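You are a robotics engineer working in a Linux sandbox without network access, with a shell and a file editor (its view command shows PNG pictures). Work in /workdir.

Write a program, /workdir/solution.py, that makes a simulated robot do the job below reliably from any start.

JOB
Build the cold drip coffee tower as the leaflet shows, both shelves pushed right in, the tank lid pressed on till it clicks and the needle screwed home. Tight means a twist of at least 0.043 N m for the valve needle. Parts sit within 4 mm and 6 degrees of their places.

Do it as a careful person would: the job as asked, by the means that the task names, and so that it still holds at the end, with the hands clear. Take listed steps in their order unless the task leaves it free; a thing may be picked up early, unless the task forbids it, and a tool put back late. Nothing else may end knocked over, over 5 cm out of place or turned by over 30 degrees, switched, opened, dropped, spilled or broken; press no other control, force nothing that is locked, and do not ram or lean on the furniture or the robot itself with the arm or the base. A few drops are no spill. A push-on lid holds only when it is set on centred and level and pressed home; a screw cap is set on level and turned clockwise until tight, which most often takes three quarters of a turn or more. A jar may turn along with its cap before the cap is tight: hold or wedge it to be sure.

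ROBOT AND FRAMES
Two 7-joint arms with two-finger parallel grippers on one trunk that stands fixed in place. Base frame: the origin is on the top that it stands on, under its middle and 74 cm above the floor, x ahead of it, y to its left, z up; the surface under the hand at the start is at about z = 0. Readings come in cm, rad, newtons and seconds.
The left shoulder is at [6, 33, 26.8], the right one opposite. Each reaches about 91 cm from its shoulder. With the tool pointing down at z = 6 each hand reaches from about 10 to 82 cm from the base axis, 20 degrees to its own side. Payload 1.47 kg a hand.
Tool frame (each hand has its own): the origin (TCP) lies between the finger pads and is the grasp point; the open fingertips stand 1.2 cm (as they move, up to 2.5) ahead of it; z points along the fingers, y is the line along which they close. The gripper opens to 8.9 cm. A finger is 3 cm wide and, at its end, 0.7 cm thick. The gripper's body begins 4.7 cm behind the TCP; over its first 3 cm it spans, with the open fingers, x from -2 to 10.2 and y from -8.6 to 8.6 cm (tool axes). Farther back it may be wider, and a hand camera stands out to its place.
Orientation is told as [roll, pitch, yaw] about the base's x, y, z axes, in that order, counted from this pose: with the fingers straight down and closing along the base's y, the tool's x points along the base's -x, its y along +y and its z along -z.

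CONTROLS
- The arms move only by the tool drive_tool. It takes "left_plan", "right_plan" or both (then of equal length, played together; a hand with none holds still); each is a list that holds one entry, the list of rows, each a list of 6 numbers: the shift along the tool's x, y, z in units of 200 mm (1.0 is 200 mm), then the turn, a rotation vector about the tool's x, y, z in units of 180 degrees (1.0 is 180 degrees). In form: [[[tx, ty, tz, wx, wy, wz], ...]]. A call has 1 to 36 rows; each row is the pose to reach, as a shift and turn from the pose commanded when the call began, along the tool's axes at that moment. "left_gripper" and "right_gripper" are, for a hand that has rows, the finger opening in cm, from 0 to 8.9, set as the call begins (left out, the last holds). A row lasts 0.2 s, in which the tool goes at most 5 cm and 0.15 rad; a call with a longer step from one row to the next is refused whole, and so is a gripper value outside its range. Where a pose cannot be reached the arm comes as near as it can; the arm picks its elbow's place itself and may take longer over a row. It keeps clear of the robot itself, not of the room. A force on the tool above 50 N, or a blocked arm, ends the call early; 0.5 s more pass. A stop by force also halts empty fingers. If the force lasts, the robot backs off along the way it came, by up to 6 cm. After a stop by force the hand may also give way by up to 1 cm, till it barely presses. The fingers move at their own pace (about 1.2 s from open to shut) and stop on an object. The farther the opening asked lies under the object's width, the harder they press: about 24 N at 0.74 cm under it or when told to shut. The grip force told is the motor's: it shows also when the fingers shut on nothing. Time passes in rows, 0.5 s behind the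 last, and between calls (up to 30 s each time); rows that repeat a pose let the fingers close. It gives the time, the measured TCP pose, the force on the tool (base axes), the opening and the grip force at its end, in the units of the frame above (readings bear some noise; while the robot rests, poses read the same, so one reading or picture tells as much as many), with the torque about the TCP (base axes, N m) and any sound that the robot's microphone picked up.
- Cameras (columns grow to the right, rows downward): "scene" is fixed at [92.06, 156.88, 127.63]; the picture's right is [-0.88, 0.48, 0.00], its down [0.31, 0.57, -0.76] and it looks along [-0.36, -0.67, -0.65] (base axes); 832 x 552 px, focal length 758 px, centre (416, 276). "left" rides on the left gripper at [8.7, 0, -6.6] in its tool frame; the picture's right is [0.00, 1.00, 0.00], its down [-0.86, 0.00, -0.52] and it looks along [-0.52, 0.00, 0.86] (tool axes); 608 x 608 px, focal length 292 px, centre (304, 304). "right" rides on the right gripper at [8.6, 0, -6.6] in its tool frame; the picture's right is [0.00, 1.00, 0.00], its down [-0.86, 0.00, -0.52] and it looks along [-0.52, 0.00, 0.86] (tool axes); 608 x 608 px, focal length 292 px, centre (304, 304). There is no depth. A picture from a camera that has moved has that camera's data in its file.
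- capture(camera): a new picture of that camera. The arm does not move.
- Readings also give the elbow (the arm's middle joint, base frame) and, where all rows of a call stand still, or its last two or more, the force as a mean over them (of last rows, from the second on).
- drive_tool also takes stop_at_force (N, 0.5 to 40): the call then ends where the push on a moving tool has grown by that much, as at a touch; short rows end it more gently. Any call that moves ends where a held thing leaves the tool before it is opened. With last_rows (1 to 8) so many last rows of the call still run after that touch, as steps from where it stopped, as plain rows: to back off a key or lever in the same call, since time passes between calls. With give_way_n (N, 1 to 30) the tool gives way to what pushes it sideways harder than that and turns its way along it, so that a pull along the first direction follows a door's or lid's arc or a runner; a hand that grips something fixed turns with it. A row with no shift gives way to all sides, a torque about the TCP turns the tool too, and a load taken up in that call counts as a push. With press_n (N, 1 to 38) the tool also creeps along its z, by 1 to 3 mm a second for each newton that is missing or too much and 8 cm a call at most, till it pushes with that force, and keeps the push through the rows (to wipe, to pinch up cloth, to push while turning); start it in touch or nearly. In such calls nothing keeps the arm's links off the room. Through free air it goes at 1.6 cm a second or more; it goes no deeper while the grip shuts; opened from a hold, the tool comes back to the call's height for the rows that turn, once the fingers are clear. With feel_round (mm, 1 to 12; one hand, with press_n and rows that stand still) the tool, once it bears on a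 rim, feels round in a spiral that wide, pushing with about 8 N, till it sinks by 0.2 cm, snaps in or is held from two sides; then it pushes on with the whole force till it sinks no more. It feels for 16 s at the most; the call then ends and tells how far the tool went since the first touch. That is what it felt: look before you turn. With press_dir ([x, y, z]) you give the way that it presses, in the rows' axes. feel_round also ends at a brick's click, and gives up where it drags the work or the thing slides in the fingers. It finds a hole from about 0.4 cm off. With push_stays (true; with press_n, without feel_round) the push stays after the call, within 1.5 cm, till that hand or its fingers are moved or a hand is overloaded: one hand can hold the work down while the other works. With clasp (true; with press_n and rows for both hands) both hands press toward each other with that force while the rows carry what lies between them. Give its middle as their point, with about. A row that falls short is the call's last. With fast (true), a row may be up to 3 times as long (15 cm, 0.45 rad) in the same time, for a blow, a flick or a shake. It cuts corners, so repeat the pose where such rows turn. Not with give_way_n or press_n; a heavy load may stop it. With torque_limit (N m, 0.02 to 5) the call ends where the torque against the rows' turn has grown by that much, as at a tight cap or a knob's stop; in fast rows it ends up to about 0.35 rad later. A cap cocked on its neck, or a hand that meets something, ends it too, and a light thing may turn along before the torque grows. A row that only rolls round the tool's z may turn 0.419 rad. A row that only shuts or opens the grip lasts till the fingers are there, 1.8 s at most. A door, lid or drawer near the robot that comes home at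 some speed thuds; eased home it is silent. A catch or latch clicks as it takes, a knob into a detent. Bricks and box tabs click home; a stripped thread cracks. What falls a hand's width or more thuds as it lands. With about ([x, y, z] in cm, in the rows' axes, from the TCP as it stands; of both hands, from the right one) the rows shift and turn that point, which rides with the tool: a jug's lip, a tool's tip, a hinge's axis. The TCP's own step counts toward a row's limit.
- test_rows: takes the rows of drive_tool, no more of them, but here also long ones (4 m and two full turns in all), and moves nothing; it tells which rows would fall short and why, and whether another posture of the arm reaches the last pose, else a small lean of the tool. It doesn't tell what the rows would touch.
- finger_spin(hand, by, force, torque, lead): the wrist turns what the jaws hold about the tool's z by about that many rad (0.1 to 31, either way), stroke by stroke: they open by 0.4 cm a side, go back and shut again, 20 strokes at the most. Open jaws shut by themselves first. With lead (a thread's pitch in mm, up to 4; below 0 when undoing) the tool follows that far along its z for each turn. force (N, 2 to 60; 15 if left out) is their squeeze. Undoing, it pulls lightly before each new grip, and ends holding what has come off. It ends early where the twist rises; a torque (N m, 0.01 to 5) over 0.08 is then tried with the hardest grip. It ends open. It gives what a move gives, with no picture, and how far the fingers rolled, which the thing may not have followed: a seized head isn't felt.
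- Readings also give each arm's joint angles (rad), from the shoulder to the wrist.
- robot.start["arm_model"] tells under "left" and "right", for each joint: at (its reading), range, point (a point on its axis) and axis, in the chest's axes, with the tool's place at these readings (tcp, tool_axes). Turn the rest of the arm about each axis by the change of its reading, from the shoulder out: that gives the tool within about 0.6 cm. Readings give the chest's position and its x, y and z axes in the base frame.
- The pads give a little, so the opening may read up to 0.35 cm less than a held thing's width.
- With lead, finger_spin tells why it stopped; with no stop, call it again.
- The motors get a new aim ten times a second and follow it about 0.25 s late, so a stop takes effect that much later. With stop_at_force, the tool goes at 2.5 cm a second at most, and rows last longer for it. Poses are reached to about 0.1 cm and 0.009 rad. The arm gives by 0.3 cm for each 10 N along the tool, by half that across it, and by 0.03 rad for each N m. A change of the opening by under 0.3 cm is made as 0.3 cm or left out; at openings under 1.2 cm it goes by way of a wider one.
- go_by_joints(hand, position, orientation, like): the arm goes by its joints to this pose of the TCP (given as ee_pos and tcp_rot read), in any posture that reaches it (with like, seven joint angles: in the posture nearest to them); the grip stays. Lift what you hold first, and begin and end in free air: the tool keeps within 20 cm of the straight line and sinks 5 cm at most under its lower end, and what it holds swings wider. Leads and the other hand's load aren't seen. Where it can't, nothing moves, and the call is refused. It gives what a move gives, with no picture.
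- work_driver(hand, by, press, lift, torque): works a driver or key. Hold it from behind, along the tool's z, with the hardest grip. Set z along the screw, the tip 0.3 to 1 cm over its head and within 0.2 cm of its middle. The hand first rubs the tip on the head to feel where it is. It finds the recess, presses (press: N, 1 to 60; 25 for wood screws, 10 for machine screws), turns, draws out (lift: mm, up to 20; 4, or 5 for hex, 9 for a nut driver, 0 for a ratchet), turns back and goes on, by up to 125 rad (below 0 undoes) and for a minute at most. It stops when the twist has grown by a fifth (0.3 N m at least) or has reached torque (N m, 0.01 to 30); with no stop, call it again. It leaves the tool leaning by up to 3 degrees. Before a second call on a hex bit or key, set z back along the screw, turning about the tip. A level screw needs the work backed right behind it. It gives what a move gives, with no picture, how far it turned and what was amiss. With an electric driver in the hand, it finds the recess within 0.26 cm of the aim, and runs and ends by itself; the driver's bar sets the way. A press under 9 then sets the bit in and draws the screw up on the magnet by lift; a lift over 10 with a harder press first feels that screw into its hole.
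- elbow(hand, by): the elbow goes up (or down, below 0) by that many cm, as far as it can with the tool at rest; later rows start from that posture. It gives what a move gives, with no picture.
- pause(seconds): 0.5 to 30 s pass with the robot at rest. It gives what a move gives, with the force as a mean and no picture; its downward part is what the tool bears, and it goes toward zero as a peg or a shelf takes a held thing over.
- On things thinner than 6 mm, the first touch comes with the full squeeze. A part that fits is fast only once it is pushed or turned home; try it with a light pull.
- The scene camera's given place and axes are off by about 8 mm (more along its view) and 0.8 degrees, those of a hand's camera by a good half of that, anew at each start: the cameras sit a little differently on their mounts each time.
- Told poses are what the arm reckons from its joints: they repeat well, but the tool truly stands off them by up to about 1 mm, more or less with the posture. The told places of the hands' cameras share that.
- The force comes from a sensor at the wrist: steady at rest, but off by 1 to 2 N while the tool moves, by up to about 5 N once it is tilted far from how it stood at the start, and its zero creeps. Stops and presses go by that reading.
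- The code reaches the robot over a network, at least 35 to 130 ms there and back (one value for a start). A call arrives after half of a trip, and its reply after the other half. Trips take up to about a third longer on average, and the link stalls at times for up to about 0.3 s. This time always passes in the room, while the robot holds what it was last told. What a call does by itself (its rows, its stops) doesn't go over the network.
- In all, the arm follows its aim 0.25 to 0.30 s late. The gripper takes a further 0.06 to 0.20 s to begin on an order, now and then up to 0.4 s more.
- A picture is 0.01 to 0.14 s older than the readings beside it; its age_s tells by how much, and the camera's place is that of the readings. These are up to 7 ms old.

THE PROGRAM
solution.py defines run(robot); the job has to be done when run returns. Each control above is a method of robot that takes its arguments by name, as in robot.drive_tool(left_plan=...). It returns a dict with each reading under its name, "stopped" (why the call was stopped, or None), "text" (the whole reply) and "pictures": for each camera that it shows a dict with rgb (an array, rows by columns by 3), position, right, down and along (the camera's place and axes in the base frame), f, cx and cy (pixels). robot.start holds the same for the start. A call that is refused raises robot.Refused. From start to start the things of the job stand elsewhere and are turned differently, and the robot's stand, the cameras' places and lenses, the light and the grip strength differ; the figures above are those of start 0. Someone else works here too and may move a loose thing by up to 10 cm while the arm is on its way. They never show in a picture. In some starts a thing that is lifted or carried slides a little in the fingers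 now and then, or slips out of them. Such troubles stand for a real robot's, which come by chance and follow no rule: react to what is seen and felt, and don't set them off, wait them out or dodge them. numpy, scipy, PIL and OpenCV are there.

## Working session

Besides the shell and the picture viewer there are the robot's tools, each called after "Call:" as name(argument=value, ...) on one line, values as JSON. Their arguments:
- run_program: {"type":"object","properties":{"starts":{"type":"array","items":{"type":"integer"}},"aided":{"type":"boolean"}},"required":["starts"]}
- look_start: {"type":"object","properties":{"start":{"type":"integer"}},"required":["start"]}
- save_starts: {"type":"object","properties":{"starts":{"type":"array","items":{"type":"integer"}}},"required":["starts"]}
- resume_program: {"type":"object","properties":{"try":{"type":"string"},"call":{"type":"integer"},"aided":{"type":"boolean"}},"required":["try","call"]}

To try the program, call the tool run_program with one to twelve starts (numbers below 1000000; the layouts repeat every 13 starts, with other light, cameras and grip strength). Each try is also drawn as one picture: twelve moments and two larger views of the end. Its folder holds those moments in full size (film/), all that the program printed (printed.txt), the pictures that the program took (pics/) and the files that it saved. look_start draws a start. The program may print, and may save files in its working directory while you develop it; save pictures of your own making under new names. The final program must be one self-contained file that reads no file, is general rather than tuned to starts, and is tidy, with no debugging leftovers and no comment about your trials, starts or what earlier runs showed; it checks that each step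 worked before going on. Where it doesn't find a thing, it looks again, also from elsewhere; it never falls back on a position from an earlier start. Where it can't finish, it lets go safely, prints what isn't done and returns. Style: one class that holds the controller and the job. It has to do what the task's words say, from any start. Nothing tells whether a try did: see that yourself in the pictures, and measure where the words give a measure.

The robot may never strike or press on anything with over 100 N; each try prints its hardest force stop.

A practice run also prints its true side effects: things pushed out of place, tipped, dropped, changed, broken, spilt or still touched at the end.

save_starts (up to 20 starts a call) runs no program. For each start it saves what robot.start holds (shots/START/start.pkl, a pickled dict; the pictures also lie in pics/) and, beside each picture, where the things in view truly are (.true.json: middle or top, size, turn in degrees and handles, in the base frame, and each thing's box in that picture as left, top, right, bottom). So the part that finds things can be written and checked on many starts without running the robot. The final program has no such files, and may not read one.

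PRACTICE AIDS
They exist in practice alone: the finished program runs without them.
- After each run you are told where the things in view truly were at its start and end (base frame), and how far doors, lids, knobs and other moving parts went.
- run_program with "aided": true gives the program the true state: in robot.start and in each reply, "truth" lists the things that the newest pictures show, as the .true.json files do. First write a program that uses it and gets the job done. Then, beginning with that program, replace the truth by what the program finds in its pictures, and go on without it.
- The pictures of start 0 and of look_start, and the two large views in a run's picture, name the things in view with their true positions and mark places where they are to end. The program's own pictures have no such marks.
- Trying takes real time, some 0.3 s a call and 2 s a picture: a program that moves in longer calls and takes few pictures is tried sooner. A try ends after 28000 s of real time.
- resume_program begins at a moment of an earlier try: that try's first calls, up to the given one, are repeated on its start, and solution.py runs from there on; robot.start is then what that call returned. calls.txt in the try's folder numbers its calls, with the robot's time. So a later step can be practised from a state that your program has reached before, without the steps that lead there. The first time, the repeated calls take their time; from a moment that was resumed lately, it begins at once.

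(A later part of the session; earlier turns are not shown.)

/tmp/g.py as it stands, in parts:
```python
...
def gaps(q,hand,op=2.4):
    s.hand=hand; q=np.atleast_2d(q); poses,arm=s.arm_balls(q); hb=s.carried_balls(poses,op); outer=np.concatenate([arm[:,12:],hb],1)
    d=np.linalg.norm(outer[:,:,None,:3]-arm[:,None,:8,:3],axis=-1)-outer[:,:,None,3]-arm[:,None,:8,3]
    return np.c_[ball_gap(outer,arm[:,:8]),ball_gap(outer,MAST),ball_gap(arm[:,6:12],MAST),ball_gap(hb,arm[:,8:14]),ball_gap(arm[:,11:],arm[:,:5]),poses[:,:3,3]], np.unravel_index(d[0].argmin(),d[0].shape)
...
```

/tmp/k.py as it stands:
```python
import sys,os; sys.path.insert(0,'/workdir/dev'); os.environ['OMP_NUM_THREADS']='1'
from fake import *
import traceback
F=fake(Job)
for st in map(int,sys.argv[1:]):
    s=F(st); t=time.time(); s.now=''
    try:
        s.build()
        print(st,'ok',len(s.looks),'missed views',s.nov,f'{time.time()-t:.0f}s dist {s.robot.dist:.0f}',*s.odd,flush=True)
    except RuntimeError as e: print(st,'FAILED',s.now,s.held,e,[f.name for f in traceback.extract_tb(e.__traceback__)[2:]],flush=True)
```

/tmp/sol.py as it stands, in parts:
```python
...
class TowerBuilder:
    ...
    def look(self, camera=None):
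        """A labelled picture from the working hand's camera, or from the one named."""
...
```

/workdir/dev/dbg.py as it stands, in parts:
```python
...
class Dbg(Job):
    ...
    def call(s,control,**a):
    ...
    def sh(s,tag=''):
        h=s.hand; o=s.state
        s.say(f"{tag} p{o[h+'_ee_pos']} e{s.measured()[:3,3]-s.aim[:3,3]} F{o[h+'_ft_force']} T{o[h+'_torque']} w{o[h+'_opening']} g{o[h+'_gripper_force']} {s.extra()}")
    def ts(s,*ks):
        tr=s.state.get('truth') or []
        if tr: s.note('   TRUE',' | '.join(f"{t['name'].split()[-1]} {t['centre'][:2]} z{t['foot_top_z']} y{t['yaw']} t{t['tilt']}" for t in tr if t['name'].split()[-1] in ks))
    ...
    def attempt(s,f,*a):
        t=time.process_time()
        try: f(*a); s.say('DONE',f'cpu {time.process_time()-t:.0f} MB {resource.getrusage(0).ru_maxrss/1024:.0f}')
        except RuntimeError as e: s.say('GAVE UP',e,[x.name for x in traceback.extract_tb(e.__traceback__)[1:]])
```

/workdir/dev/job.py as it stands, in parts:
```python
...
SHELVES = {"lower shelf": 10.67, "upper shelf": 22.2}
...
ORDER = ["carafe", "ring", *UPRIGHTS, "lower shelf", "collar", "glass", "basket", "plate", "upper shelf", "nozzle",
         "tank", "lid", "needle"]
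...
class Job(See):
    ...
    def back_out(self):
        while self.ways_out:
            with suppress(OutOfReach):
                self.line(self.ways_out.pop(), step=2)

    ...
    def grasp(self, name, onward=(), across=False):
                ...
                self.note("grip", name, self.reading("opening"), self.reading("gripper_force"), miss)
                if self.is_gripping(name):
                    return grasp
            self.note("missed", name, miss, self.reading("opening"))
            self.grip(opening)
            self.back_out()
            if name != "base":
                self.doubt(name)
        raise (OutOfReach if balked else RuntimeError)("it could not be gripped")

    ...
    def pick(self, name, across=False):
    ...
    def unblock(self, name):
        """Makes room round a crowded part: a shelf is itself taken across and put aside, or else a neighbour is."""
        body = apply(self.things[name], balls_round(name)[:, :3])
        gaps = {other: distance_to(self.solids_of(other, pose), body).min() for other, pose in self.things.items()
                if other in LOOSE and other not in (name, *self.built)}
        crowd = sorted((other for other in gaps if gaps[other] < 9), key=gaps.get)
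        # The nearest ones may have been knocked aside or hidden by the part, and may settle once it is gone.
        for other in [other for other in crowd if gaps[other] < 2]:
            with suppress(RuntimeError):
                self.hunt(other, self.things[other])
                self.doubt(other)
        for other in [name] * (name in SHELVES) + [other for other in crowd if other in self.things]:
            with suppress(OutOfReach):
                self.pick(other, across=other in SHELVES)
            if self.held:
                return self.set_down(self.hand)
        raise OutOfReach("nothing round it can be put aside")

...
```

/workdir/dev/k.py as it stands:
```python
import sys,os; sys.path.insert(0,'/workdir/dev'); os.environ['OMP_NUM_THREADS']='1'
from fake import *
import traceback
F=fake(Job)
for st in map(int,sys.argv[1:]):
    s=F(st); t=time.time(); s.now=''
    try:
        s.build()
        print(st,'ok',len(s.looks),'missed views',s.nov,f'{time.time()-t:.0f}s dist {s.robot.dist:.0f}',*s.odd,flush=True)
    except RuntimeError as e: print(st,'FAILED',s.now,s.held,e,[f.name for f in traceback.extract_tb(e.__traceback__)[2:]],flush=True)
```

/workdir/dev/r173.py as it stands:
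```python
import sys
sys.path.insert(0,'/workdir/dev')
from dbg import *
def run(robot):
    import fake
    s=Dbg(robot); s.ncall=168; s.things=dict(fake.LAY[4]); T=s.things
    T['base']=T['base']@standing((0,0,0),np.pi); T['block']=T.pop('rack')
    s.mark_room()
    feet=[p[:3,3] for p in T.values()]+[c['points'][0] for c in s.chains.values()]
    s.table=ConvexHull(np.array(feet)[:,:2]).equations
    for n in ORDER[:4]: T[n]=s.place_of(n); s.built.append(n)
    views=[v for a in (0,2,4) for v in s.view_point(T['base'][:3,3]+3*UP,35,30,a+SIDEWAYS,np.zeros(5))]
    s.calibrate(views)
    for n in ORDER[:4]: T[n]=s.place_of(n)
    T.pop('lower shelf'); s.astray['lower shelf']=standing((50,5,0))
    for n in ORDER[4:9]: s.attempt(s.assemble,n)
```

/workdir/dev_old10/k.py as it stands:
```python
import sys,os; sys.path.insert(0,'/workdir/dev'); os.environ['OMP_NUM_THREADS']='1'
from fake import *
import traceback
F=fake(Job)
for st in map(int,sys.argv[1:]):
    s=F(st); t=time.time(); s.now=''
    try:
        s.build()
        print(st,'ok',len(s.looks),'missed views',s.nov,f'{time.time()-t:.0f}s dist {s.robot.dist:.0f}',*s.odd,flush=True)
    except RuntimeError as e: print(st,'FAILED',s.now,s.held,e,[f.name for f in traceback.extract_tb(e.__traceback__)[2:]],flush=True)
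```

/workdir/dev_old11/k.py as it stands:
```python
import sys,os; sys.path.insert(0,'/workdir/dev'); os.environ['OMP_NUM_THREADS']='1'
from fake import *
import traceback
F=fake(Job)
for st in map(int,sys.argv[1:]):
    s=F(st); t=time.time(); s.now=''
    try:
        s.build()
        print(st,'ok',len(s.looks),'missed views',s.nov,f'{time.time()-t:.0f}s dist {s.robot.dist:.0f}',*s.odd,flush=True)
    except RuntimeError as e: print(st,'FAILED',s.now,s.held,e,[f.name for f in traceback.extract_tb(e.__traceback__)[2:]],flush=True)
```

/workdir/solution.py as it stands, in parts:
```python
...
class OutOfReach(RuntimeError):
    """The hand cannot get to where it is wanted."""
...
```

```bash
cd /workdir && python3 - <<'EOF'
p='dev/job.py'; s=open(p).read()
def rep(a,b):
    global s
    assert s.count(a)==1,(s.count(a),a); s=s.replace(a,b)
i=s.index('        crowd = sorted((other for other in gaps'); j=s.index('            with suppress(OutOfReach):\n                self.pick(other')
s=s[:i]+'''        crowd = sorted((other for other in gaps if gaps[other] < 7), key=gaps.get)
        for other in [name] * (name in SHELVES) + crowd:
'''+s[j:]
rep('''        raise (OutOfReach if balked else RuntimeError)("it could not be gripped")''','''        raise OutOfReach("it could not be gripped")''')
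open(p,'w').write(s)
p='dev/r173.py'; s=open(p).read()
s=s.replace("    for n in ORDER[4:9]: s.attempt(s.assemble,n)","    s.attempt(s.assemble,'lower shelf'); s.attempt(s.pick,'plate'); s.attempt(s.set_down,s.hand)")
open(p,'w').write(s)
EOF
diff dev_old11/job.py dev/job.py; cp dev/r173.py solution.py
```

```text
2c2
< from itertools import product
---
> from itertools import cycle, product
6c6
< # Width between the pads, and the height of the fingertips over the part's foot.
---
> # Width between the pads, and the height of the fingertips over the part's foot; "board" is a shelf taken across.
9c9,10
<          "lid": (5.78, 0.78), "base": (3.4, 1.2), "upright": (1.2, 20.7), "shelf": (2.78, 0.28), "needle": (2.36, 0)}
---
>          "lid": (5.78, 0.78), "base": (3.4, 1.2), "upright": (1.2, 20.7), "shelf": (2.78, 0.28), "board": (5.98, 0.28),
>          "needle": (2.36, 0)}
44a46,48
>     if kind == "board":
>         return [(tool_pose((x, 0, tips + 1.4 * abs(lean)), yaw, lean) @ back, abs(x) + 10 * abs(lean))
>                 for lean in (0, 0.4, -0.4) for x in (3.5, -3.5, 6.4, -6.4) for yaw in (0, np.pi)]
270a275,278
>     def doubt(self, name):
>         """Has a thing sought anew before it is next taken."""
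>         self.astray[name] = self.things[name]
> 
427c435
<         found = self.refit(view, name, [1, 1, 0.5 * raised, 0, 0, 0.1 * turned], 0.5, 0.25 if fallen else least)
---
>         found = self.refit(view, name, [1, 1, 0.5 * raised, 0, 0, 0.1 * turned], 0.5, least)
460c468
<     def grasp(self, name, onward=()):
---
>     def grasp(self, name, onward=(), across=False):
462c470
<         kind, balked = kind_of(name), []
---
>         kind, balked = "board" if across else kind_of(name), []
482c490,491
<             if not self.locate(name):
---
>             rough = fallen or across
>             if not self.locate(name, 0.25 if rough else 0.42):
492c501
<             if name not in UPRIGHTS and not fallen and not self.locate(name, 0.27):
---
>             if name not in UPRIGHTS and not rough and not self.locate(name, 0.27):
506,507c515,516
<                 self.astray[name] = self.things[name]
<         raise (OutOfReach if balked else RuntimeError)("it could not be gripped")
---
>                 self.doubt(name)
>         raise OutOfReach("it could not be gripped")
526,527c535,536
<     def pick(self, name):
<         grasp, balls = self.grasp(name), balls_round(name)
---
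>     def pick(self, name, across=False):
>         grasp, balls = self.grasp(name, across=across), balls_round(name)
641c650
<             self.astray[name] = places[index]
---
>             self.doubt(name)
655a665,677
>     def unblock(self, name):
>         """Makes room round a crowded part: a shelf is itself taken across and put aside, or else a neighbour is."""
>         body = apply(self.things[name], balls_round(name)[:, :3])
>         gaps = {other: distance_to(self.solids_of(other, pose), body).min() for other, pose in self.things.items()
>                 if other in LOOSE and other not in (name, *self.built)}
>         crowd = sorted((other for other in gaps if gaps[other] < 7), key=gaps.get)
>         for other in [name] * (name in SHELVES) + crowd:
>             with suppress(OutOfReach):
>                 self.pick(other, across=other in SHELVES)
>             if self.held:
>                 return self.set_down(self.hand)
>         raise OutOfReach("nothing round it can be put aside")
> 
820c842
<         if route[0][:3, 2] @ inward < 0:
---
>         if route[0][:3, 2] @ inward < 0 or abs(route[0][:3, 1] @ inward) > 0.5:
946a969
>         remedies = cycle([self.fetch, self.unblock, self.doubt, self.unblock])
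948a972,974
>                 self.back_out()
>                 if self.held not in (None, name):
>                     self.set_down(self.hand)
971,974c997
<                     if attempt % 2:
<                         self.fetch(name)
<                     else:
<                         self.astray[name] = self.things[name]
---
>                     next(remedies)(name)
```

Call:
resume_program(try="083_start173", call=168, aided=true)

```text
start 173: the program ran to its end; ended at 483 s after 122 calls; force stops 0; side effects: none; picture: runs/086_start173/film.png
truly, at the start (base frame, cm): slate base middle [36.2, 22.2, 1.3], turned -105.0 degrees; slotted upright middle [20.9, -0.3, 12.8], turned 29.0 degrees; slotted shelf middle [46.8, -0.9, 0.5], turned 128.0 degrees; slotted upright middle [25.7, 2.4, 12.8], turned 29.0 degrees; slotted shelf middle [11.7, -18.4, 0.5], turned -84.0 degrees; coffee carafe middle [65.1, 24.2, 3.6], turned 122.0 degrees; funnel ring middle [60.4, 30.9, 0.9], turned 132.0 degrees; rubber collar middle [60.0, 16.5, 0.9], turned 101.0 degrees; brew glass middle [48.7, 37.1, 3.1], turned -32.0 degrees; coffee basket middle [51.5, 28.0, 2.0], turned 41.0 degrees; shower plate middle [55.1, 6.1, 1.2], turned -46.0 degrees; drip nozzle middle [72.7, 40.1, 1.2], turned -119.0 degrees; water tank middle [57.4, 42.7, 3.6], turned 177.0 degrees; tank lid middle [75.8, 29.8, 0.8], turned 19.0 degrees; valve needle middle [32.8, -11.1, 0.8], turned -137.0 degrees; leaflet middle [38.9, 64.6, 13.3], turned 34.0 degrees
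truly, at the end (base frame, cm): slate base middle [36.2, 22.2, 1.3], turned -105.0 degrees; slotted upright middle [34.8, 17.2, 13.2], turned 75.0 degrees; slotted shelf middle [37.8, 21.7, 11.1], turned 75.0 degrees; slotted upright middle [37.5, 27.2, 13.2], turned 75.0 degrees; slotted shelf middle [11.7, -18.4, 0.5], turned -84.0 degrees; funnel ring middle [36.2, 22.3, 8.2], turned 87.0 degrees; rubber collar middle [60.0, 16.5, 0.9], turned 101.0 degrees; brew glass middle [48.7, 37.1, 3.1], turned -32.0 degrees; coffee basket middle [51.5, 28.0, 2.0], turned 41.0 degrees; shower plate middle [46.9, 1.4, 1.2], turned -44.0 degrees; drip nozzle middle [72.7, 40.1, 1.2], turned -119.0 degrees; water tank middle [57.4, 42.7, 3.6], turned 177.0 degrees; tank lid middle [75.8, 29.8, 0.8], turned 19.0 degrees; valve needle middle [32.8, -11.1, 0.8], turned -137.0 degrees; parts block middle [25.7, 2.5, 2.3], turned 29.0 degrees
#190 lower shelf: there is no room for the hand
#191 lower shelf: there is no room for the hand
#195 lower shelf: there is no room for the hand
#196 lower shelf: there is no room for the hand
#219 LOST lower shelf [42.76 -2.45 2.58 y59.6 t0.0]
#220 CALL drive_tool it slipped out of the fingers
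#220 lower shelf: it slipped out of the fingers
#235 LOST lower shelf [43.02 -2.56 2.47 y58.9 t0.0]
#236 CALL drive_tool it slipped out of the fingers
#236 lower shelf: it slipped out of the fingers
#267 DONE cpu 15 MB 330
#285 DONE cpu 7 MB 346
#290 DONE cpu 0 MB 346
```

```bash
cd /workdir && cut -c1-190 runs/086_start173/log.txt | sed -n 6,50p; cat runs/086_start173/calls.txt | sed -n 205,225p
```

```text
#189    TRUE shelf [53.6, 9.2] z[0.0, 2.2] y96.0 t8 | shelf [11.7, -18.4] z[0.0, 1.0] y-84.0 t0
#190 lower shelf: there is no room for the hand
#191 lower shelf: there is no room for the hand
#195 lower shelf: there is no room for the hand
#196 lower shelf: there is no room for the hand
#200 refit lower shelf 0.41 [-0.13  0.32  0.  ] [51.89 9.26 0.00 y95.6 t0.0]
#203 grip lower shelf 6.03 26.9 [ 0.02 -0.03  0.01]
#214 refit lower shelf 0.97 [-0.31 -0.19  0.  ] [42.87 -2.51 0.00 y60.0 t0.0]
#217 refit lower shelf 0.72 [-0.13  0.12  0.  ] [42.75 -2.40 0.00 y59.6 t0.0]
#219 grip lower shelf 2.81 28.0 [ 0.15 -0.08 -0.01]
#219 LOST lower shelf [42.76 -2.45 2.58 y59.6 t0.0]
#220 CALL drive_tool it slipped out of the fingers
#220    from [ 0.7   0.64  0.04  1.73 -0.    0.87  0.21] to 0
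#220 lower shelf: it slipped out of the fingers
#224 recognise lower shelf 0.97
#227 recognise lower shelf 0.85
#227 hunted lower shelf [43.27 -2.65 0.00 y59.2 t0.0]
#227    TRUE shelf [44.7, -3.5] z[0.0, 1.0] y60.0 t0 | shelf [11.7, -18.4] z[0.0, 1.0] y-84.0 t0
#231 refit lower shelf 0.96 [-0.13  0.    0.  ] [43.14 -2.64 0.00 y59.3 t0.0]
#234 refit lower shelf 0.81 [-0.09  0.08  0.  ] [43.05 -2.56 0.00 y58.9 t0.0]
#235 grip lower shelf 2.81 27.2 [ 0.13 -0.09 -0.02]
#235 LOST lower shelf [43.02 -2.56 2.47 y58.9 t0.0]
#236 CALL drive_tool it slipped out of the fingers
#236    from [0.73 0.65 0.01 1.71 0.02 0.88 0.19] to 0
#236 lower shelf: it slipped out of the fingers
#240 recognise lower shelf 0.97
#243 recognise lower shelf 0.97
#243 hunted lower shelf [43.30 -2.72 0.00 y58.9 t0.0]
#243    TRUE shelf [44.7, -3.6] z[0.0, 1.0] y59.0 t0 | shelf [11.7, -18.4] z[0.0, 1.0] y-84.0 t0
#247 refit lower shelf 0.96 [-0.11  0.01  0.  ] [43.19 -2.71 0.00 y58.8 t0.0]
#250 refit lower shelf 0.77 [-0.12  0.09  0.  ] [43.07 -2.62 0.00 y58.6 t0.0]
#252 grip lower shelf 2.81 28.1 [ 0.16 -0.06  0.  ]
#256    TRUE shelf [46.7, 19.4] z[10.7, 11.7] y75.0 t0 | shelf [11.7, -18.4] z[0.0, 1.0] y-84.0 t0
#256 hold lower shelf 0.74 [-0.   -0.01 -0.  ] [0.25 0.   0.23]
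#256 hold lower shelf 0.87 [ 0.09  0.   -0.12] [ 0.03  0.42 -0.04]
#256    belief [44.84 19.93 10.71 y74.3 t0.3]
#264    TRUE shelf [37.8, 21.7] z[10.6, 11.7] y75.0 t0 | shelf [11.7, -18.4] z[0.0, 1.0] y-84.0 t0
#264 hold lower shelf 0.64 [ 0.01 -0.   -0.  ] [ 0.19 -0.05  0.08]
#264 hold lower shelf 0.80 [ 0.08  0.01 -0.12] [-0.24  0.21  0.02]
#264    belief [35.97 22.28 10.62 y74.6 t0.1]
#264 slid 0 [ 0.05  0.23 10.62] [ 0.08 -0.29 -0.1 ]
#267 refit lower shelf 0.80 [-0.07  0.04 -0.02] [36.11 22.22 10.62 y74.8 t0.0]
#267    TRUE shelf [37.8, 21.7] z[10.6, 11.6] y75.0 t0 | shelf [11.7, -18.4] z[0.0, 1.0] y-84.0 t0
#267 DONE cpu 15 MB 330
#270 refit plate 0.13 [0.29 0.05 0.  ] [55.39 6.15 0.00 y-46.0 t0.0]
205 341.3 s drive_tool
206 343.6 s go_by_joints
207 345.5 s drive_tool
208 349.8 s drive_tool
209 351.1 s drive_tool
210 352.7 s drive_tool
211 354.2 s drive_tool
212 356.2 s go_by_joints
213 357.9 s go_by_joints
214 358.0 s capture
215 359.4 s drive_tool
216 362.1 s drive_tool
217 362.1 s capture
218 363.9 s drive_tool
219 365.5 s drive_tool
220 367.8 s drive_tool
221 369.2 s drive_tool
222 371.3 s drive_tool
223 373.2 s go_by_joints
224 373.3 s capture
225 376.3 s go_by_joints
```

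```bash
cd /workdir && cat > solution.py <<'EOF'
import sys
sys.path.insert(0,'/workdir/dev')
from dbg import *
def run(robot):
    s=Dbg(robot); s.loud=True; s.sh('start')
    for k in range(6):
        s.call('drive_tool',left_plan=[[[0,0,-.42/20,0,0,0]]]); s.sh(); print(s.state['stopped'])
        s.look(); s.ts('shelf')
EOF
```

```text
(no output)
```

Call:
resume_program(try="086_start173", call=219, aided=true)

```text
start 173: the program ran to its end; ended at 373 s after 12 calls; force stops 0; side effects: tower shelf0 is still touched; picture: runs/087_start173/film.png
truly, at the start (base frame, cm): slate base middle [36.2, 22.2, 1.3], turned -105.0 degrees; slotted upright middle [20.9, -0.3, 12.8], turned 29.0 degrees; slotted shelf middle [46.8, -0.9, 0.5], turned 128.0 degrees; slotted upright middle [25.7, 2.4, 12.8], turned 29.0 degrees; slotted shelf middle [11.7, -18.4, 0.5], turned -84.0 degrees; coffee carafe middle [65.1, 24.2, 3.6], turned 122.0 degrees; funnel ring middle [60.4, 30.9, 0.9], turned 132.0 degrees; rubber collar middle [60.0, 16.5, 0.9], turned 101.0 degrees; brew glass middle [48.7, 37.1, 3.1], turned -32.0 degrees; coffee basket middle [51.5, 28.0, 2.0], turned 41.0 degrees; shower plate middle [55.1, 6.1, 1.2], turned -46.0 degrees; drip nozzle middle [72.7, 40.1, 1.2], turned -119.0 degrees; water tank middle [57.4, 42.7, 3.6], turned 177.0 degrees; tank lid middle [75.8, 29.8, 0.8], turned 19.0 degrees; valve needle middle [32.8, -11.1, 0.8], turned -137.0 degrees; leaflet middle [38.9, 64.6, 13.3], turned 34.0 degrees
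truly, at the end (base frame, cm): slate base middle [36.2, 22.2, 1.3], turned -105.0 degrees; slotted upright middle [34.9, 17.2, 13.2], turned 75.0 degrees; slotted shelf middle [44.7, -3.6, 3.1], turned 60.0 degrees; slotted upright middle [37.5, 27.2, 13.2], turned 75.0 degrees; slotted shelf middle [11.7, -18.4, 0.5], turned -84.0 degrees; coffee carafe middle [36.2, 22.2, 4.4], turned 108.0 degrees; funnel ring middle [36.2, 22.3, 8.2], turned 87.0 degrees; rubber collar middle [60.0, 16.5, 0.9], turned 101.0 degrees; brew glass middle [48.7, 37.1, 3.1], turned -32.0 degrees; coffee basket middle [51.5, 28.0, 2.0], turned 41.0 degrees; shower plate middle [57.9, 5.7, 1.2], turned -44.0 degrees; drip nozzle middle [72.7, 40.1, 1.2], turned -119.0 degrees; water tank middle [57.4, 42.7, 3.6], turned 177.0 degrees; tank lid middle [75.8, 29.8, 0.8], turned 19.0 degrees; valve needle middle [32.8, -11.1, 0.8], turned -137.0 degrees; parts block middle [25.7, 2.5, 2.3], turned 29.0 degrees
#0 start p[47.39, -5.17, 2.75] e[0. 0. 0.] F[0.0, 0.0, 0.6] T[0.06, -0.01, 0.0] w2.81 g27.7 
#1  p[47.46, -5.22, 3.12] e[ 0.07 -0.05  0.37] F[0.1, 0.0, -0.3] T[-0.03, -0.01, 0.0] w2.81 g27.7 
None
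#2    TRUE shelf [44.5, -3.5] z[0.4, 1.4] y60.0 t0 | shelf [11.7, -18.4] z[0.0, 1.0] y-84.0 t0
#3  p[47.49, -5.15, 3.63] e[0.1  0.02 0.88] F[0.0, -0.2, -0.4] T[0.0, -0.02, -0.01] w2.81 g27.6 
None
#4    TRUE shelf [44.6, -3.4] z[0.9, 1.9] y60.0 t0 | shelf [11.7, -18.4] z[0.0, 1.0] y-84.0 t0
#5  p[47.58, -5.23, 4.02] e[ 0.19 -0.06  1.27] F[0.0, -0.2, -0.3] T[0.0, -0.02, 0.0] w2.81 g27.8 
None
#6    TRUE shelf [44.6, -3.5] z[1.3, 2.3] y60.0 t0 | shelf [11.7, -18.4] z[0.0, 1.0] y-84.0 t0
#7  p[47.55, -5.23, 4.44] e[ 0.16 -0.06  1.69] F[-0.1, -0.1, -0.4] T[-0.02, -0.04, 0.0] w2.81 g28.2 
None
#8    TRUE shelf [44.6, -3.5] z[1.7, 2.7] y60.0 t0 | shelf [11.7, -18.4] z[0.0, 1.0] y-84.0 t0
#9  p[47.58, -5.27, 4.81] e[ 0.19 -0.1   2.06] F[0.0, 0.0, -0.6] T[-0.03, -0.01, 0.01] w2.81 g28.2 
None
#10    TRUE shelf [44.6, -3.5] z[2.1, 3.1] y60.0 t0 | shelf [11.7, -18.4] z[0.0, 1.0] y-84.0 t0
#11  p[47.66, -5.32, 5.3] e[ 0.27 -0.15  2.55] F[-0.1, -0.1, -0.5] T[-0.02, -0.04, 0.0] w2.81 g27.7 
None
#12    TRUE shelf [44.7, -3.6] z[2.6, 3.6] y60.0 t0 | shelf [11.7, -18.4] z[0.0, 1.0] y-84.0 t0
```

```bash
cd /workdir && python3 dev/k.py 6 | tail -2 && python3 dev/build.py && cp solution.py dev/built_088.py && python3 -m pyflakes solution.py 2>&1 | head; grep -n -E "note\(|open\(|pickle|truth" solution.py | head
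```

```text
   grasp nozzle [0.12 0.21 3.74] 0.2
6 ok 90 missed views 0 74s dist 136 lowersh- collar+ plate- uppersh+
1941 lines; longest 120
python3.13: No module named pyflakes
```

Call:
run_program(starts=[176,177,178,179,180,181])

```text
start 176: the program ran to its end; ended at 1028 s after 592 calls; force stops 0; side effects: none; picture: runs/088_start176/film.png
truly, at the start (base frame, cm): slate base middle [40.4, 22.4, 1.3], turned 47.0 degrees; slotted upright middle [7.8, 8.4, 12.8], turned 48.0 degrees; slotted shelf middle [43.2, 1.7, 0.5], turned -44.0 degrees; slotted upright middle [11.5, 12.5, 12.8], turned 48.0 degrees; slotted shelf middle [20.4, -10.5, 0.5], turned 111.0 degrees; coffee carafe middle [41.6, 40.8, 3.6], turned 85.0 degrees; funnel ring middle [55.9, 4.9, 0.9], turned -69.0 degrees; rubber collar middle [54.3, 29.7, 0.9], turned 6.0 degrees; brew glass middle [53.9, 15.5, 3.1], turned -81.0 degrees; coffee basket middle [63.1, 12.9, 2.0], turned -34.0 degrees; shower plate middle [64.9, 22.2, 1.2], turned -143.0 degrees; drip nozzle middle [49.3, 52.3, 1.2], turned -149.0 degrees; water tank middle [57.0, 49.2, 3.6], turned 45.0 degrees; tank lid middle [58.1, 39.0, 0.8], turned -38.0 degrees; valve needle middle [30.5, 34.5, 0.8], turned -70.0 degrees; leaflet middle [28.6, 59.7, 13.3], turned 42.0 degrees
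truly, at the end (base frame, cm): slate base middle [40.4, 22.4, 1.3], turned 47.0 degrees; slotted upright middle [36.9, 18.6, 13.2], turned 47.0 degrees; slotted shelf middle [41.6, 21.3, 11.1], turned 47.0 degrees; slotted upright middle [44.0, 26.2, 13.2], turned 47.0 degrees; slotted shelf middle [41.6, 21.4, 22.7], turned 47.0 degrees; coffee carafe middle [40.4, 22.4, 4.4], turned 42.0 degrees; funnel ring middle [40.5, 22.4, 8.2], turned -41.0 degrees; rubber collar middle [40.4, 22.4, 11.7], turned 22.0 degrees; brew glass middle [40.4, 22.4, 14.0], turned 146.0 degrees; coffee basket middle [40.4, 22.4, 16.1], turned -17.0 degrees; shower plate middle [40.4, 22.4, 18.7], turned -156.0 degrees; drip nozzle middle [40.4, 22.4, 23.2], turned 78.0 degrees; water tank middle [40.5, 22.4, 26.8], turned -139.0 degrees; tank lid middle [40.4, 22.5, 30.7], turned 137.0 degrees; valve needle middle [40.4, 22.5, 28.8], turned -45.0 degrees; leaflet middle [28.6, 59.7, 13.3], turned 42.0 degrees
The tower is built.

start 177: the program ran to its end; ended at 974 s after 567 calls; force stops 0; side effects: none; picture: runs/088_start177/film.png
truly, at the start (base frame, cm): slate base middle [38.4, 19.3, 1.3], turned 42.0 degrees; slotted upright middle [8.7, 7.5, 12.8], turned 10.0 degrees; slotted shelf middle [44.6, -0.9, 0.5], turned -136.0 degrees; slotted upright middle [14.1, 8.4, 12.8], turned 10.0 degrees; slotted shelf middle [28.1, -10.1, 0.5], turned 118.0 degrees; coffee carafe middle [75.9, 27.0, 3.6], turned 174.0 degrees; funnel ring middle [53.3, 15.1, 0.9], turned 168.0 degrees; rubber collar middle [45.6, 47.3, 0.9], turned 12.0 degrees; brew glass middle [62.7, 17.8, 3.1], turned -140.0 degrees; coffee basket middle [63.3, 38.8, 2.0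], turned 169.0 degrees; shower plate middle [72.7, 47.2, 1.2], turned 43.0 degrees; drip nozzle middle [63.3, 54.8, 1.2], turned -154.0 degrees; water tank middle [52.7, 36.8, 3.6], turned -149.0 degrees; tank lid middle [82.2, 39.4, 0.8], turned 154.0 degrees; valve needle middle [36.8, 35.4, 0.8], turned -25.0 degrees; leaflet middle [33.8, 58.3, 13.3], turned 44.0 degrees
truly, at the end (base frame, cm): slate base middle [38.3, 19.3, 1.3], turned 42.0 degrees; slotted upright middle [34.4, 15.8, 13.2], turned 42.0 degrees; slotted shelf middle [39.4, 18.1, 22.7], turned 42.0 degrees; slotted upright middle [42.2, 22.8, 13.2], turned 42.0 degrees; slotted shelf middle [39.4, 18.1, 11.1], turned 42.0 degrees; coffee carafe middle [38.3, 19.3, 4.4], turned 157.0 degrees; funnel ring middle [38.3, 19.3, 8.2], turned -180.0 degrees; rubber collar middle [38.2, 19.3, 11.7], turned -127.0 degrees; brew glass middle [38.2, 19.3, 14.0], turned -128.0 degrees; coffee basket middle [38.2, 19.4, 16.1], turned 150.0 degrees; shower plate middle [38.2, 19.4, 18.7], turned 25.0 degrees; drip nozzle middle [38.3, 19.3, 23.2], turned -83.0 degrees; water tank middle [38.2, 19.4, 26.8], turned -61.0 degrees; tank lid middle [38.2, 19.4, 30.6], turned 121.0 degrees; valve needle middle [38.2, 19.4, 28.7], turned 0.0 degrees; leaflet middle [33.8, 58.3, 13.3], turned 44.0 degrees
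The tower is built.

start 178: the program ran to its end; ended at 1066 s after 638 calls; force stops 0; side effects: none; picture: runs/088_start178/film.png
truly, at the start (base frame, cm): slate base middle [35.4, 31.7, 1.3], turned 86.0 degrees; slotted upright middle [29.9, 0.1, 12.8], turned 68.0 degrees; slotted shelf middle [51.7, 27.2, 0.5], turned -102.0 degrees; slotted upright middle [31.9, 5.2, 12.8], turned 68.0 degrees; slotted shelf middle [47.6, -2.1, 0.5], turned 94.0 degrees; coffee carafe middle [28.1, 63.1, 3.6], turned -144.0 degrees; funnel ring middle [18.0, 34.9, 0.9], turned 54.0 degrees; rubber collar middle [40.9, 51.3, 0.9], turned 116.0 degrees; brew glass middle [32.5, 51.4, 3.1], turned 6.0 degrees; coffee basket middle [16.7, 23.9, 2.0], turned 84.0 degrees; shower plate middle [51.3, 62.4, 1.2], turned 172.0 degrees; drip nozzle middle [50.2, 50.8, 1.2], turned -138.0 degrees; water tank middle [26.4, 75.0, 3.6], turned 30.0 degrees; tank lid middle [52.7, 74.3, 0.8], turned -134.0 degrees; valve needle middle [11.1, 11.0, 0.8], turned -65.0 degrees; parts block middle [31.9, 5.2, 2.3], turned 68.0 degrees
truly, at the end (base frame, cm): slate base middle [35.4, 31.7, 1.3], turned 86.0 degrees; slotted upright middle [35.0, 26.6, 13.2], turned 85.0 degrees; slotted shelf middle [37.1, 31.5, 22.7], turned 84.0 degrees; slotted upright middle [35.8, 36.9, 13.2], turned 86.0 degrees; slotted shelf middle [37.0, 31.6, 11.1], turned 85.0 degrees; coffee carafe middle [35.5, 31.7, 4.4], turned 152.0 degrees; funnel ring middle [35.5, 31.7, 8.2], turned 79.0 degrees; rubber collar middle [35.4, 31.8, 11.7], turned 169.0 degrees; brew glass middle [35.4, 31.9, 14.0], turned -58.0 degrees; coffee basket middle [35.4, 31.9, 16.1], turned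 81.0 degrees; shower plate middle [35.3, 32.0, 18.7], turned -72.0 degrees; drip nozzle middle [35.5, 31.7, 23.2], turned -84.0 degrees; water tank middle [35.5, 31.8, 26.8], turned 99.0 degrees; tank lid middle [35.5, 31.8, 30.6], turned -11.0 degrees; valve needle middle [35.5, 31.8, 28.7], turned 145.0 degrees; leaflet middle [4.8, 66.0, 13.3], turned 93.0 degrees
upper shelf: it needs another grip
The tower is built.

start 179: the program ran to its end; ended at 1205 s after 705 calls; force stops 0; side effects: none; picture: runs/088_start179/film.png
truly, at the start (base frame, cm): slate base middle [30.2, 25.6, 1.3], turned 163.0 degrees; slotted upright middle [20.9, -2.8, 12.8], turned 71.0 degrees; slotted shelf middle [54.2, 7.5, 0.5], turned 108.0 degrees; slotted upright middle [22.7, 2.4, 12.8], turned 71.0 degrees; slotted shelf middle [39.8, -11.2, 0.5], turned -159.0 degrees; coffee carafe middle [35.9, 41.5, 3.6], turned 146.0 degrees; funnel ring middle [40.8, 6.1, 0.9], turned 56.0 degrees; rubber collar middle [56.2, 24.7, 0.9], turned -144.0 degrees; brew glass middle [25.3, 56.2, 3.1], turned 130.0 degrees; coffee basket middle [49.8, 39.8, 2.0], turned -130.0 degrees; shower plate middle [27.0, 66.9, 1.2], turned 50.0 degrees; drip nozzle middle [41.0, 52.1, 1.2], turned 157.0 degrees; water tank middle [36.3, 64.3, 3.6], turned 109.0 degrees; tank lid middle [53.2, 55.4, 0.8], turned 116.0 degrees; valve needle middle [44.1, 24.5, 0.8], turned -35.0 degrees; parts block middle [22.7, 2.4, 2.3], turned 71.0 degrees
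truly, at the end (base frame, cm): slate base middle [31.5, 21.2, 1.3], turned 164.0 degrees; slotted upright middle [26.5, 22.7, 13.2], turned -17.0 degrees; slotted shelf middle [31.1, 19.7, 22.7], turned -17.0 degrees; slotted upright middle [36.5, 19.7, 13.2], turned -17.0 degrees; slotted shelf middle [31.1, 19.7, 11.1], turned -17.0 degrees; coffee carafe middle [31.6, 21.2, 4.4], turned 99.0 degrees; funnel ring middle [31.6, 21.2, 8.2], turned 71.0 degrees; rubber collar middle [31.5, 21.2, 11.7], turned 84.0 degrees; brew glass middle [31.5, 21.3, 14.0], turned 24.0 degrees; coffee basket middle [31.5, 21.3, 16.1], turned 153.0 degrees; shower plate middle [31.5, 21.3, 18.7], turned -86.0 degrees; drip nozzle middle [31.7, 21.2, 23.2], turned -57.0 degrees; water tank middle [31.7, 21.3, 26.8], turned -108.0 degrees; tank lid middle [31.7, 21.3, 30.6], turned -36.0 degrees; valve needle middle [31.7, 21.3, 28.7], turned -176.0 degrees; leaflet middle [2.0, 62.1, 13.3], turned 88.0 degrees
nozzle: it slipped out of the fingers
nozzle: it slipped out of the fingers
The tower is built.

start 180: the program ran to its end; ended at 1049 s after 601 calls; force stops 0; side effects: none; picture: runs/088_start180/film.png
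truly, at the start (base frame, cm): slate base middle [42.8, 25.9, 1.3], turned 28.0 degrees; slotted upright middle [21.1, 6.5, 12.8], turned 53.0 degrees; slotted shelf middle [46.0, 5.6, 0.5], turned 55.0 degrees; slotted upright middle [24.5, 10.9, 12.8], turned 53.0 degrees; slotted shelf middle [32.1, -6.4, 0.5], turned -58.0 degrees; coffee carafe middle [43.5, 54.7, 3.6], turned -103.0 degrees; funnel ring middle [55.9, 17.2, 0.9], turned 85.0 degrees; rubber collar middle [64.1, 29.1, 0.9], turned -46.0 degrees; brew glass middle [34.0, 40.6, 3.1], turned -137.0 degrees; coffee basket middle [47.4, 45.0, 2.0], turned 146.0 degrees; shower plate middle [55.4, 36.5, 1.2], turned 31.0 degrees; drip nozzle middle [58.5, 47.4, 1.2], turned -81.0 degrees; water tank middle [69.7, 57.6, 3.6], turned -50.0 degrees; tank lid middle [75.6, 52.5, 0.8], turned 133.0 degrees; valve needle middle [28.0, 35.4, 0.8], turned 77.0 degrees; leaflet middle [24.4, 65.1, 13.3], turned 55.0 degrees
truly, at the end (base frame, cm): slate base middle [42.8, 25.9, 1.3], turned 28.0 degrees; slotted upright middle [38.2, 23.4, 13.2], turned 28.0 degrees; slotted shelf middle [43.5, 24.5, 11.1], turned 28.0 degrees; slotted upright middle [47.3, 28.3, 13.2], turned 28.0 degrees; slotted shelf middle [43.5, 24.5, 22.7], turned 28.0 degrees; coffee carafe middle [42.8, 25.9, 4.4], turned -136.0 degrees; funnel ring middle [42.8, 25.9, 8.2], turned 84.0 degrees; rubber collar middle [42.7, 25.9, 11.7], turned -137.0 degrees; brew glass middle [42.6, 25.9, 14.0], turned -164.0 degrees; coffee basket middle [42.7, 25.8, 16.1], turned 113.0 degrees; shower plate middle [42.7, 25.8, 18.7], turned -31.0 degrees; drip nozzle middle [42.8, 25.9, 23.2], turned 156.0 degrees; water tank middle [42.9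, 26.0, 26.8], turned 106.0 degrees; tank lid middle [42.9, 26.0, 30.6], turned -102.0 degrees; valve needle middle [42.9, 26.0, 28.7], turned -80.0 degrees; leaflet middle [24.4, 65.1, 13.3], turned 55.0 degrees
carafe: it does not go in
The tower is built.

start 181: the program ran to its end; ended at 1006 s after 563 calls; force stops 0; side effects: none; picture: runs/088_start181/film.png
truly, at the start (base frame, cm): slate base middle [38.3, 18.9, 1.3], turned -142.0 degrees; slotted upright middle [8.8, 9.6, 12.8], turned 13.0 degrees; slotted shelf middle [38.5, -4.4, 0.5], turned -40.0 degrees; slotted upright middle [14.1, 10.8, 12.8], turned 13.0 degrees; slotted shelf middle [18.7, -11.0, 0.5], turned 44.0 degrees; coffee carafe middle [52.2, 14.4, 3.6], turned 121.0 degrees; funnel ring middle [50.2, 3.4, 0.9], turned 147.0 degrees; rubber collar middle [66.3, 11.2, 0.9], turned -42.0 degrees; brew glass middle [51.0, 30.7, 3.1], turned 149.0 degrees; coffee basket middle [61.6, 20.8, 2.0], turned 138.0 degrees; shower plate middle [54.7, 43.7, 1.2], turned 173.0 degrees; drip nozzle middle [78.9, 34.0, 1.2], turned 44.0 degrees; water tank middle [62.4, 47.8, 3.6], turned 39.0 degrees; tank lid middle [71.6, 42.0, 0.8], turned -139.0 degrees; valve needle middle [25.0, 2.1, 0.8], turned -66.0 degrees; leaflet middle [29.4, 56.6, 13.3], turned 58.0 degrees
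truly, at the end (base frame, cm): slate base middle [38.3, 18.9, 1.3], turned -142.0 degrees; slotted upright middle [34.2, 15.7, 13.2], turned 38.0 degrees; slotted shelf middle [39.2, 17.6, 11.1], turned 38.0 degrees; slotted upright middle [42.3, 22.1, 13.2], turned 38.0 degrees; slotted shelf middle [39.2, 17.6, 22.7], turned 38.0 degrees; coffee carafe middle [38.3, 19.0, 4.4], turned 130.0 degrees; funnel ring middle [38.3, 18.9, 8.2], turned 155.0 degrees; rubber collar middle [38.2, 18.9, 11.7], turned -92.0 degrees; brew glass middle [38.2, 18.9, 14.0], turned 97.0 degrees; coffee basket middle [38.3, 18.9, 16.1], turned 115.0 degrees; shower plate middle [38.3, 18.8, 18.7], turned 151.0 degrees; drip nozzle middle [38.2, 18.9, 23.2], turned -97.0 degrees; water tank middle [38.2, 18.9, 26.8], turned -152.0 degrees; tank lid middle [38.2, 18.9, 30.7], turned 27.0 degrees; valve needle middle [38.2, 18.9, 28.8], turned 56.0 degrees; leaflet middle [29.4, 56.6, 13.3], turned 58.0 degrees
The tower is built.
```

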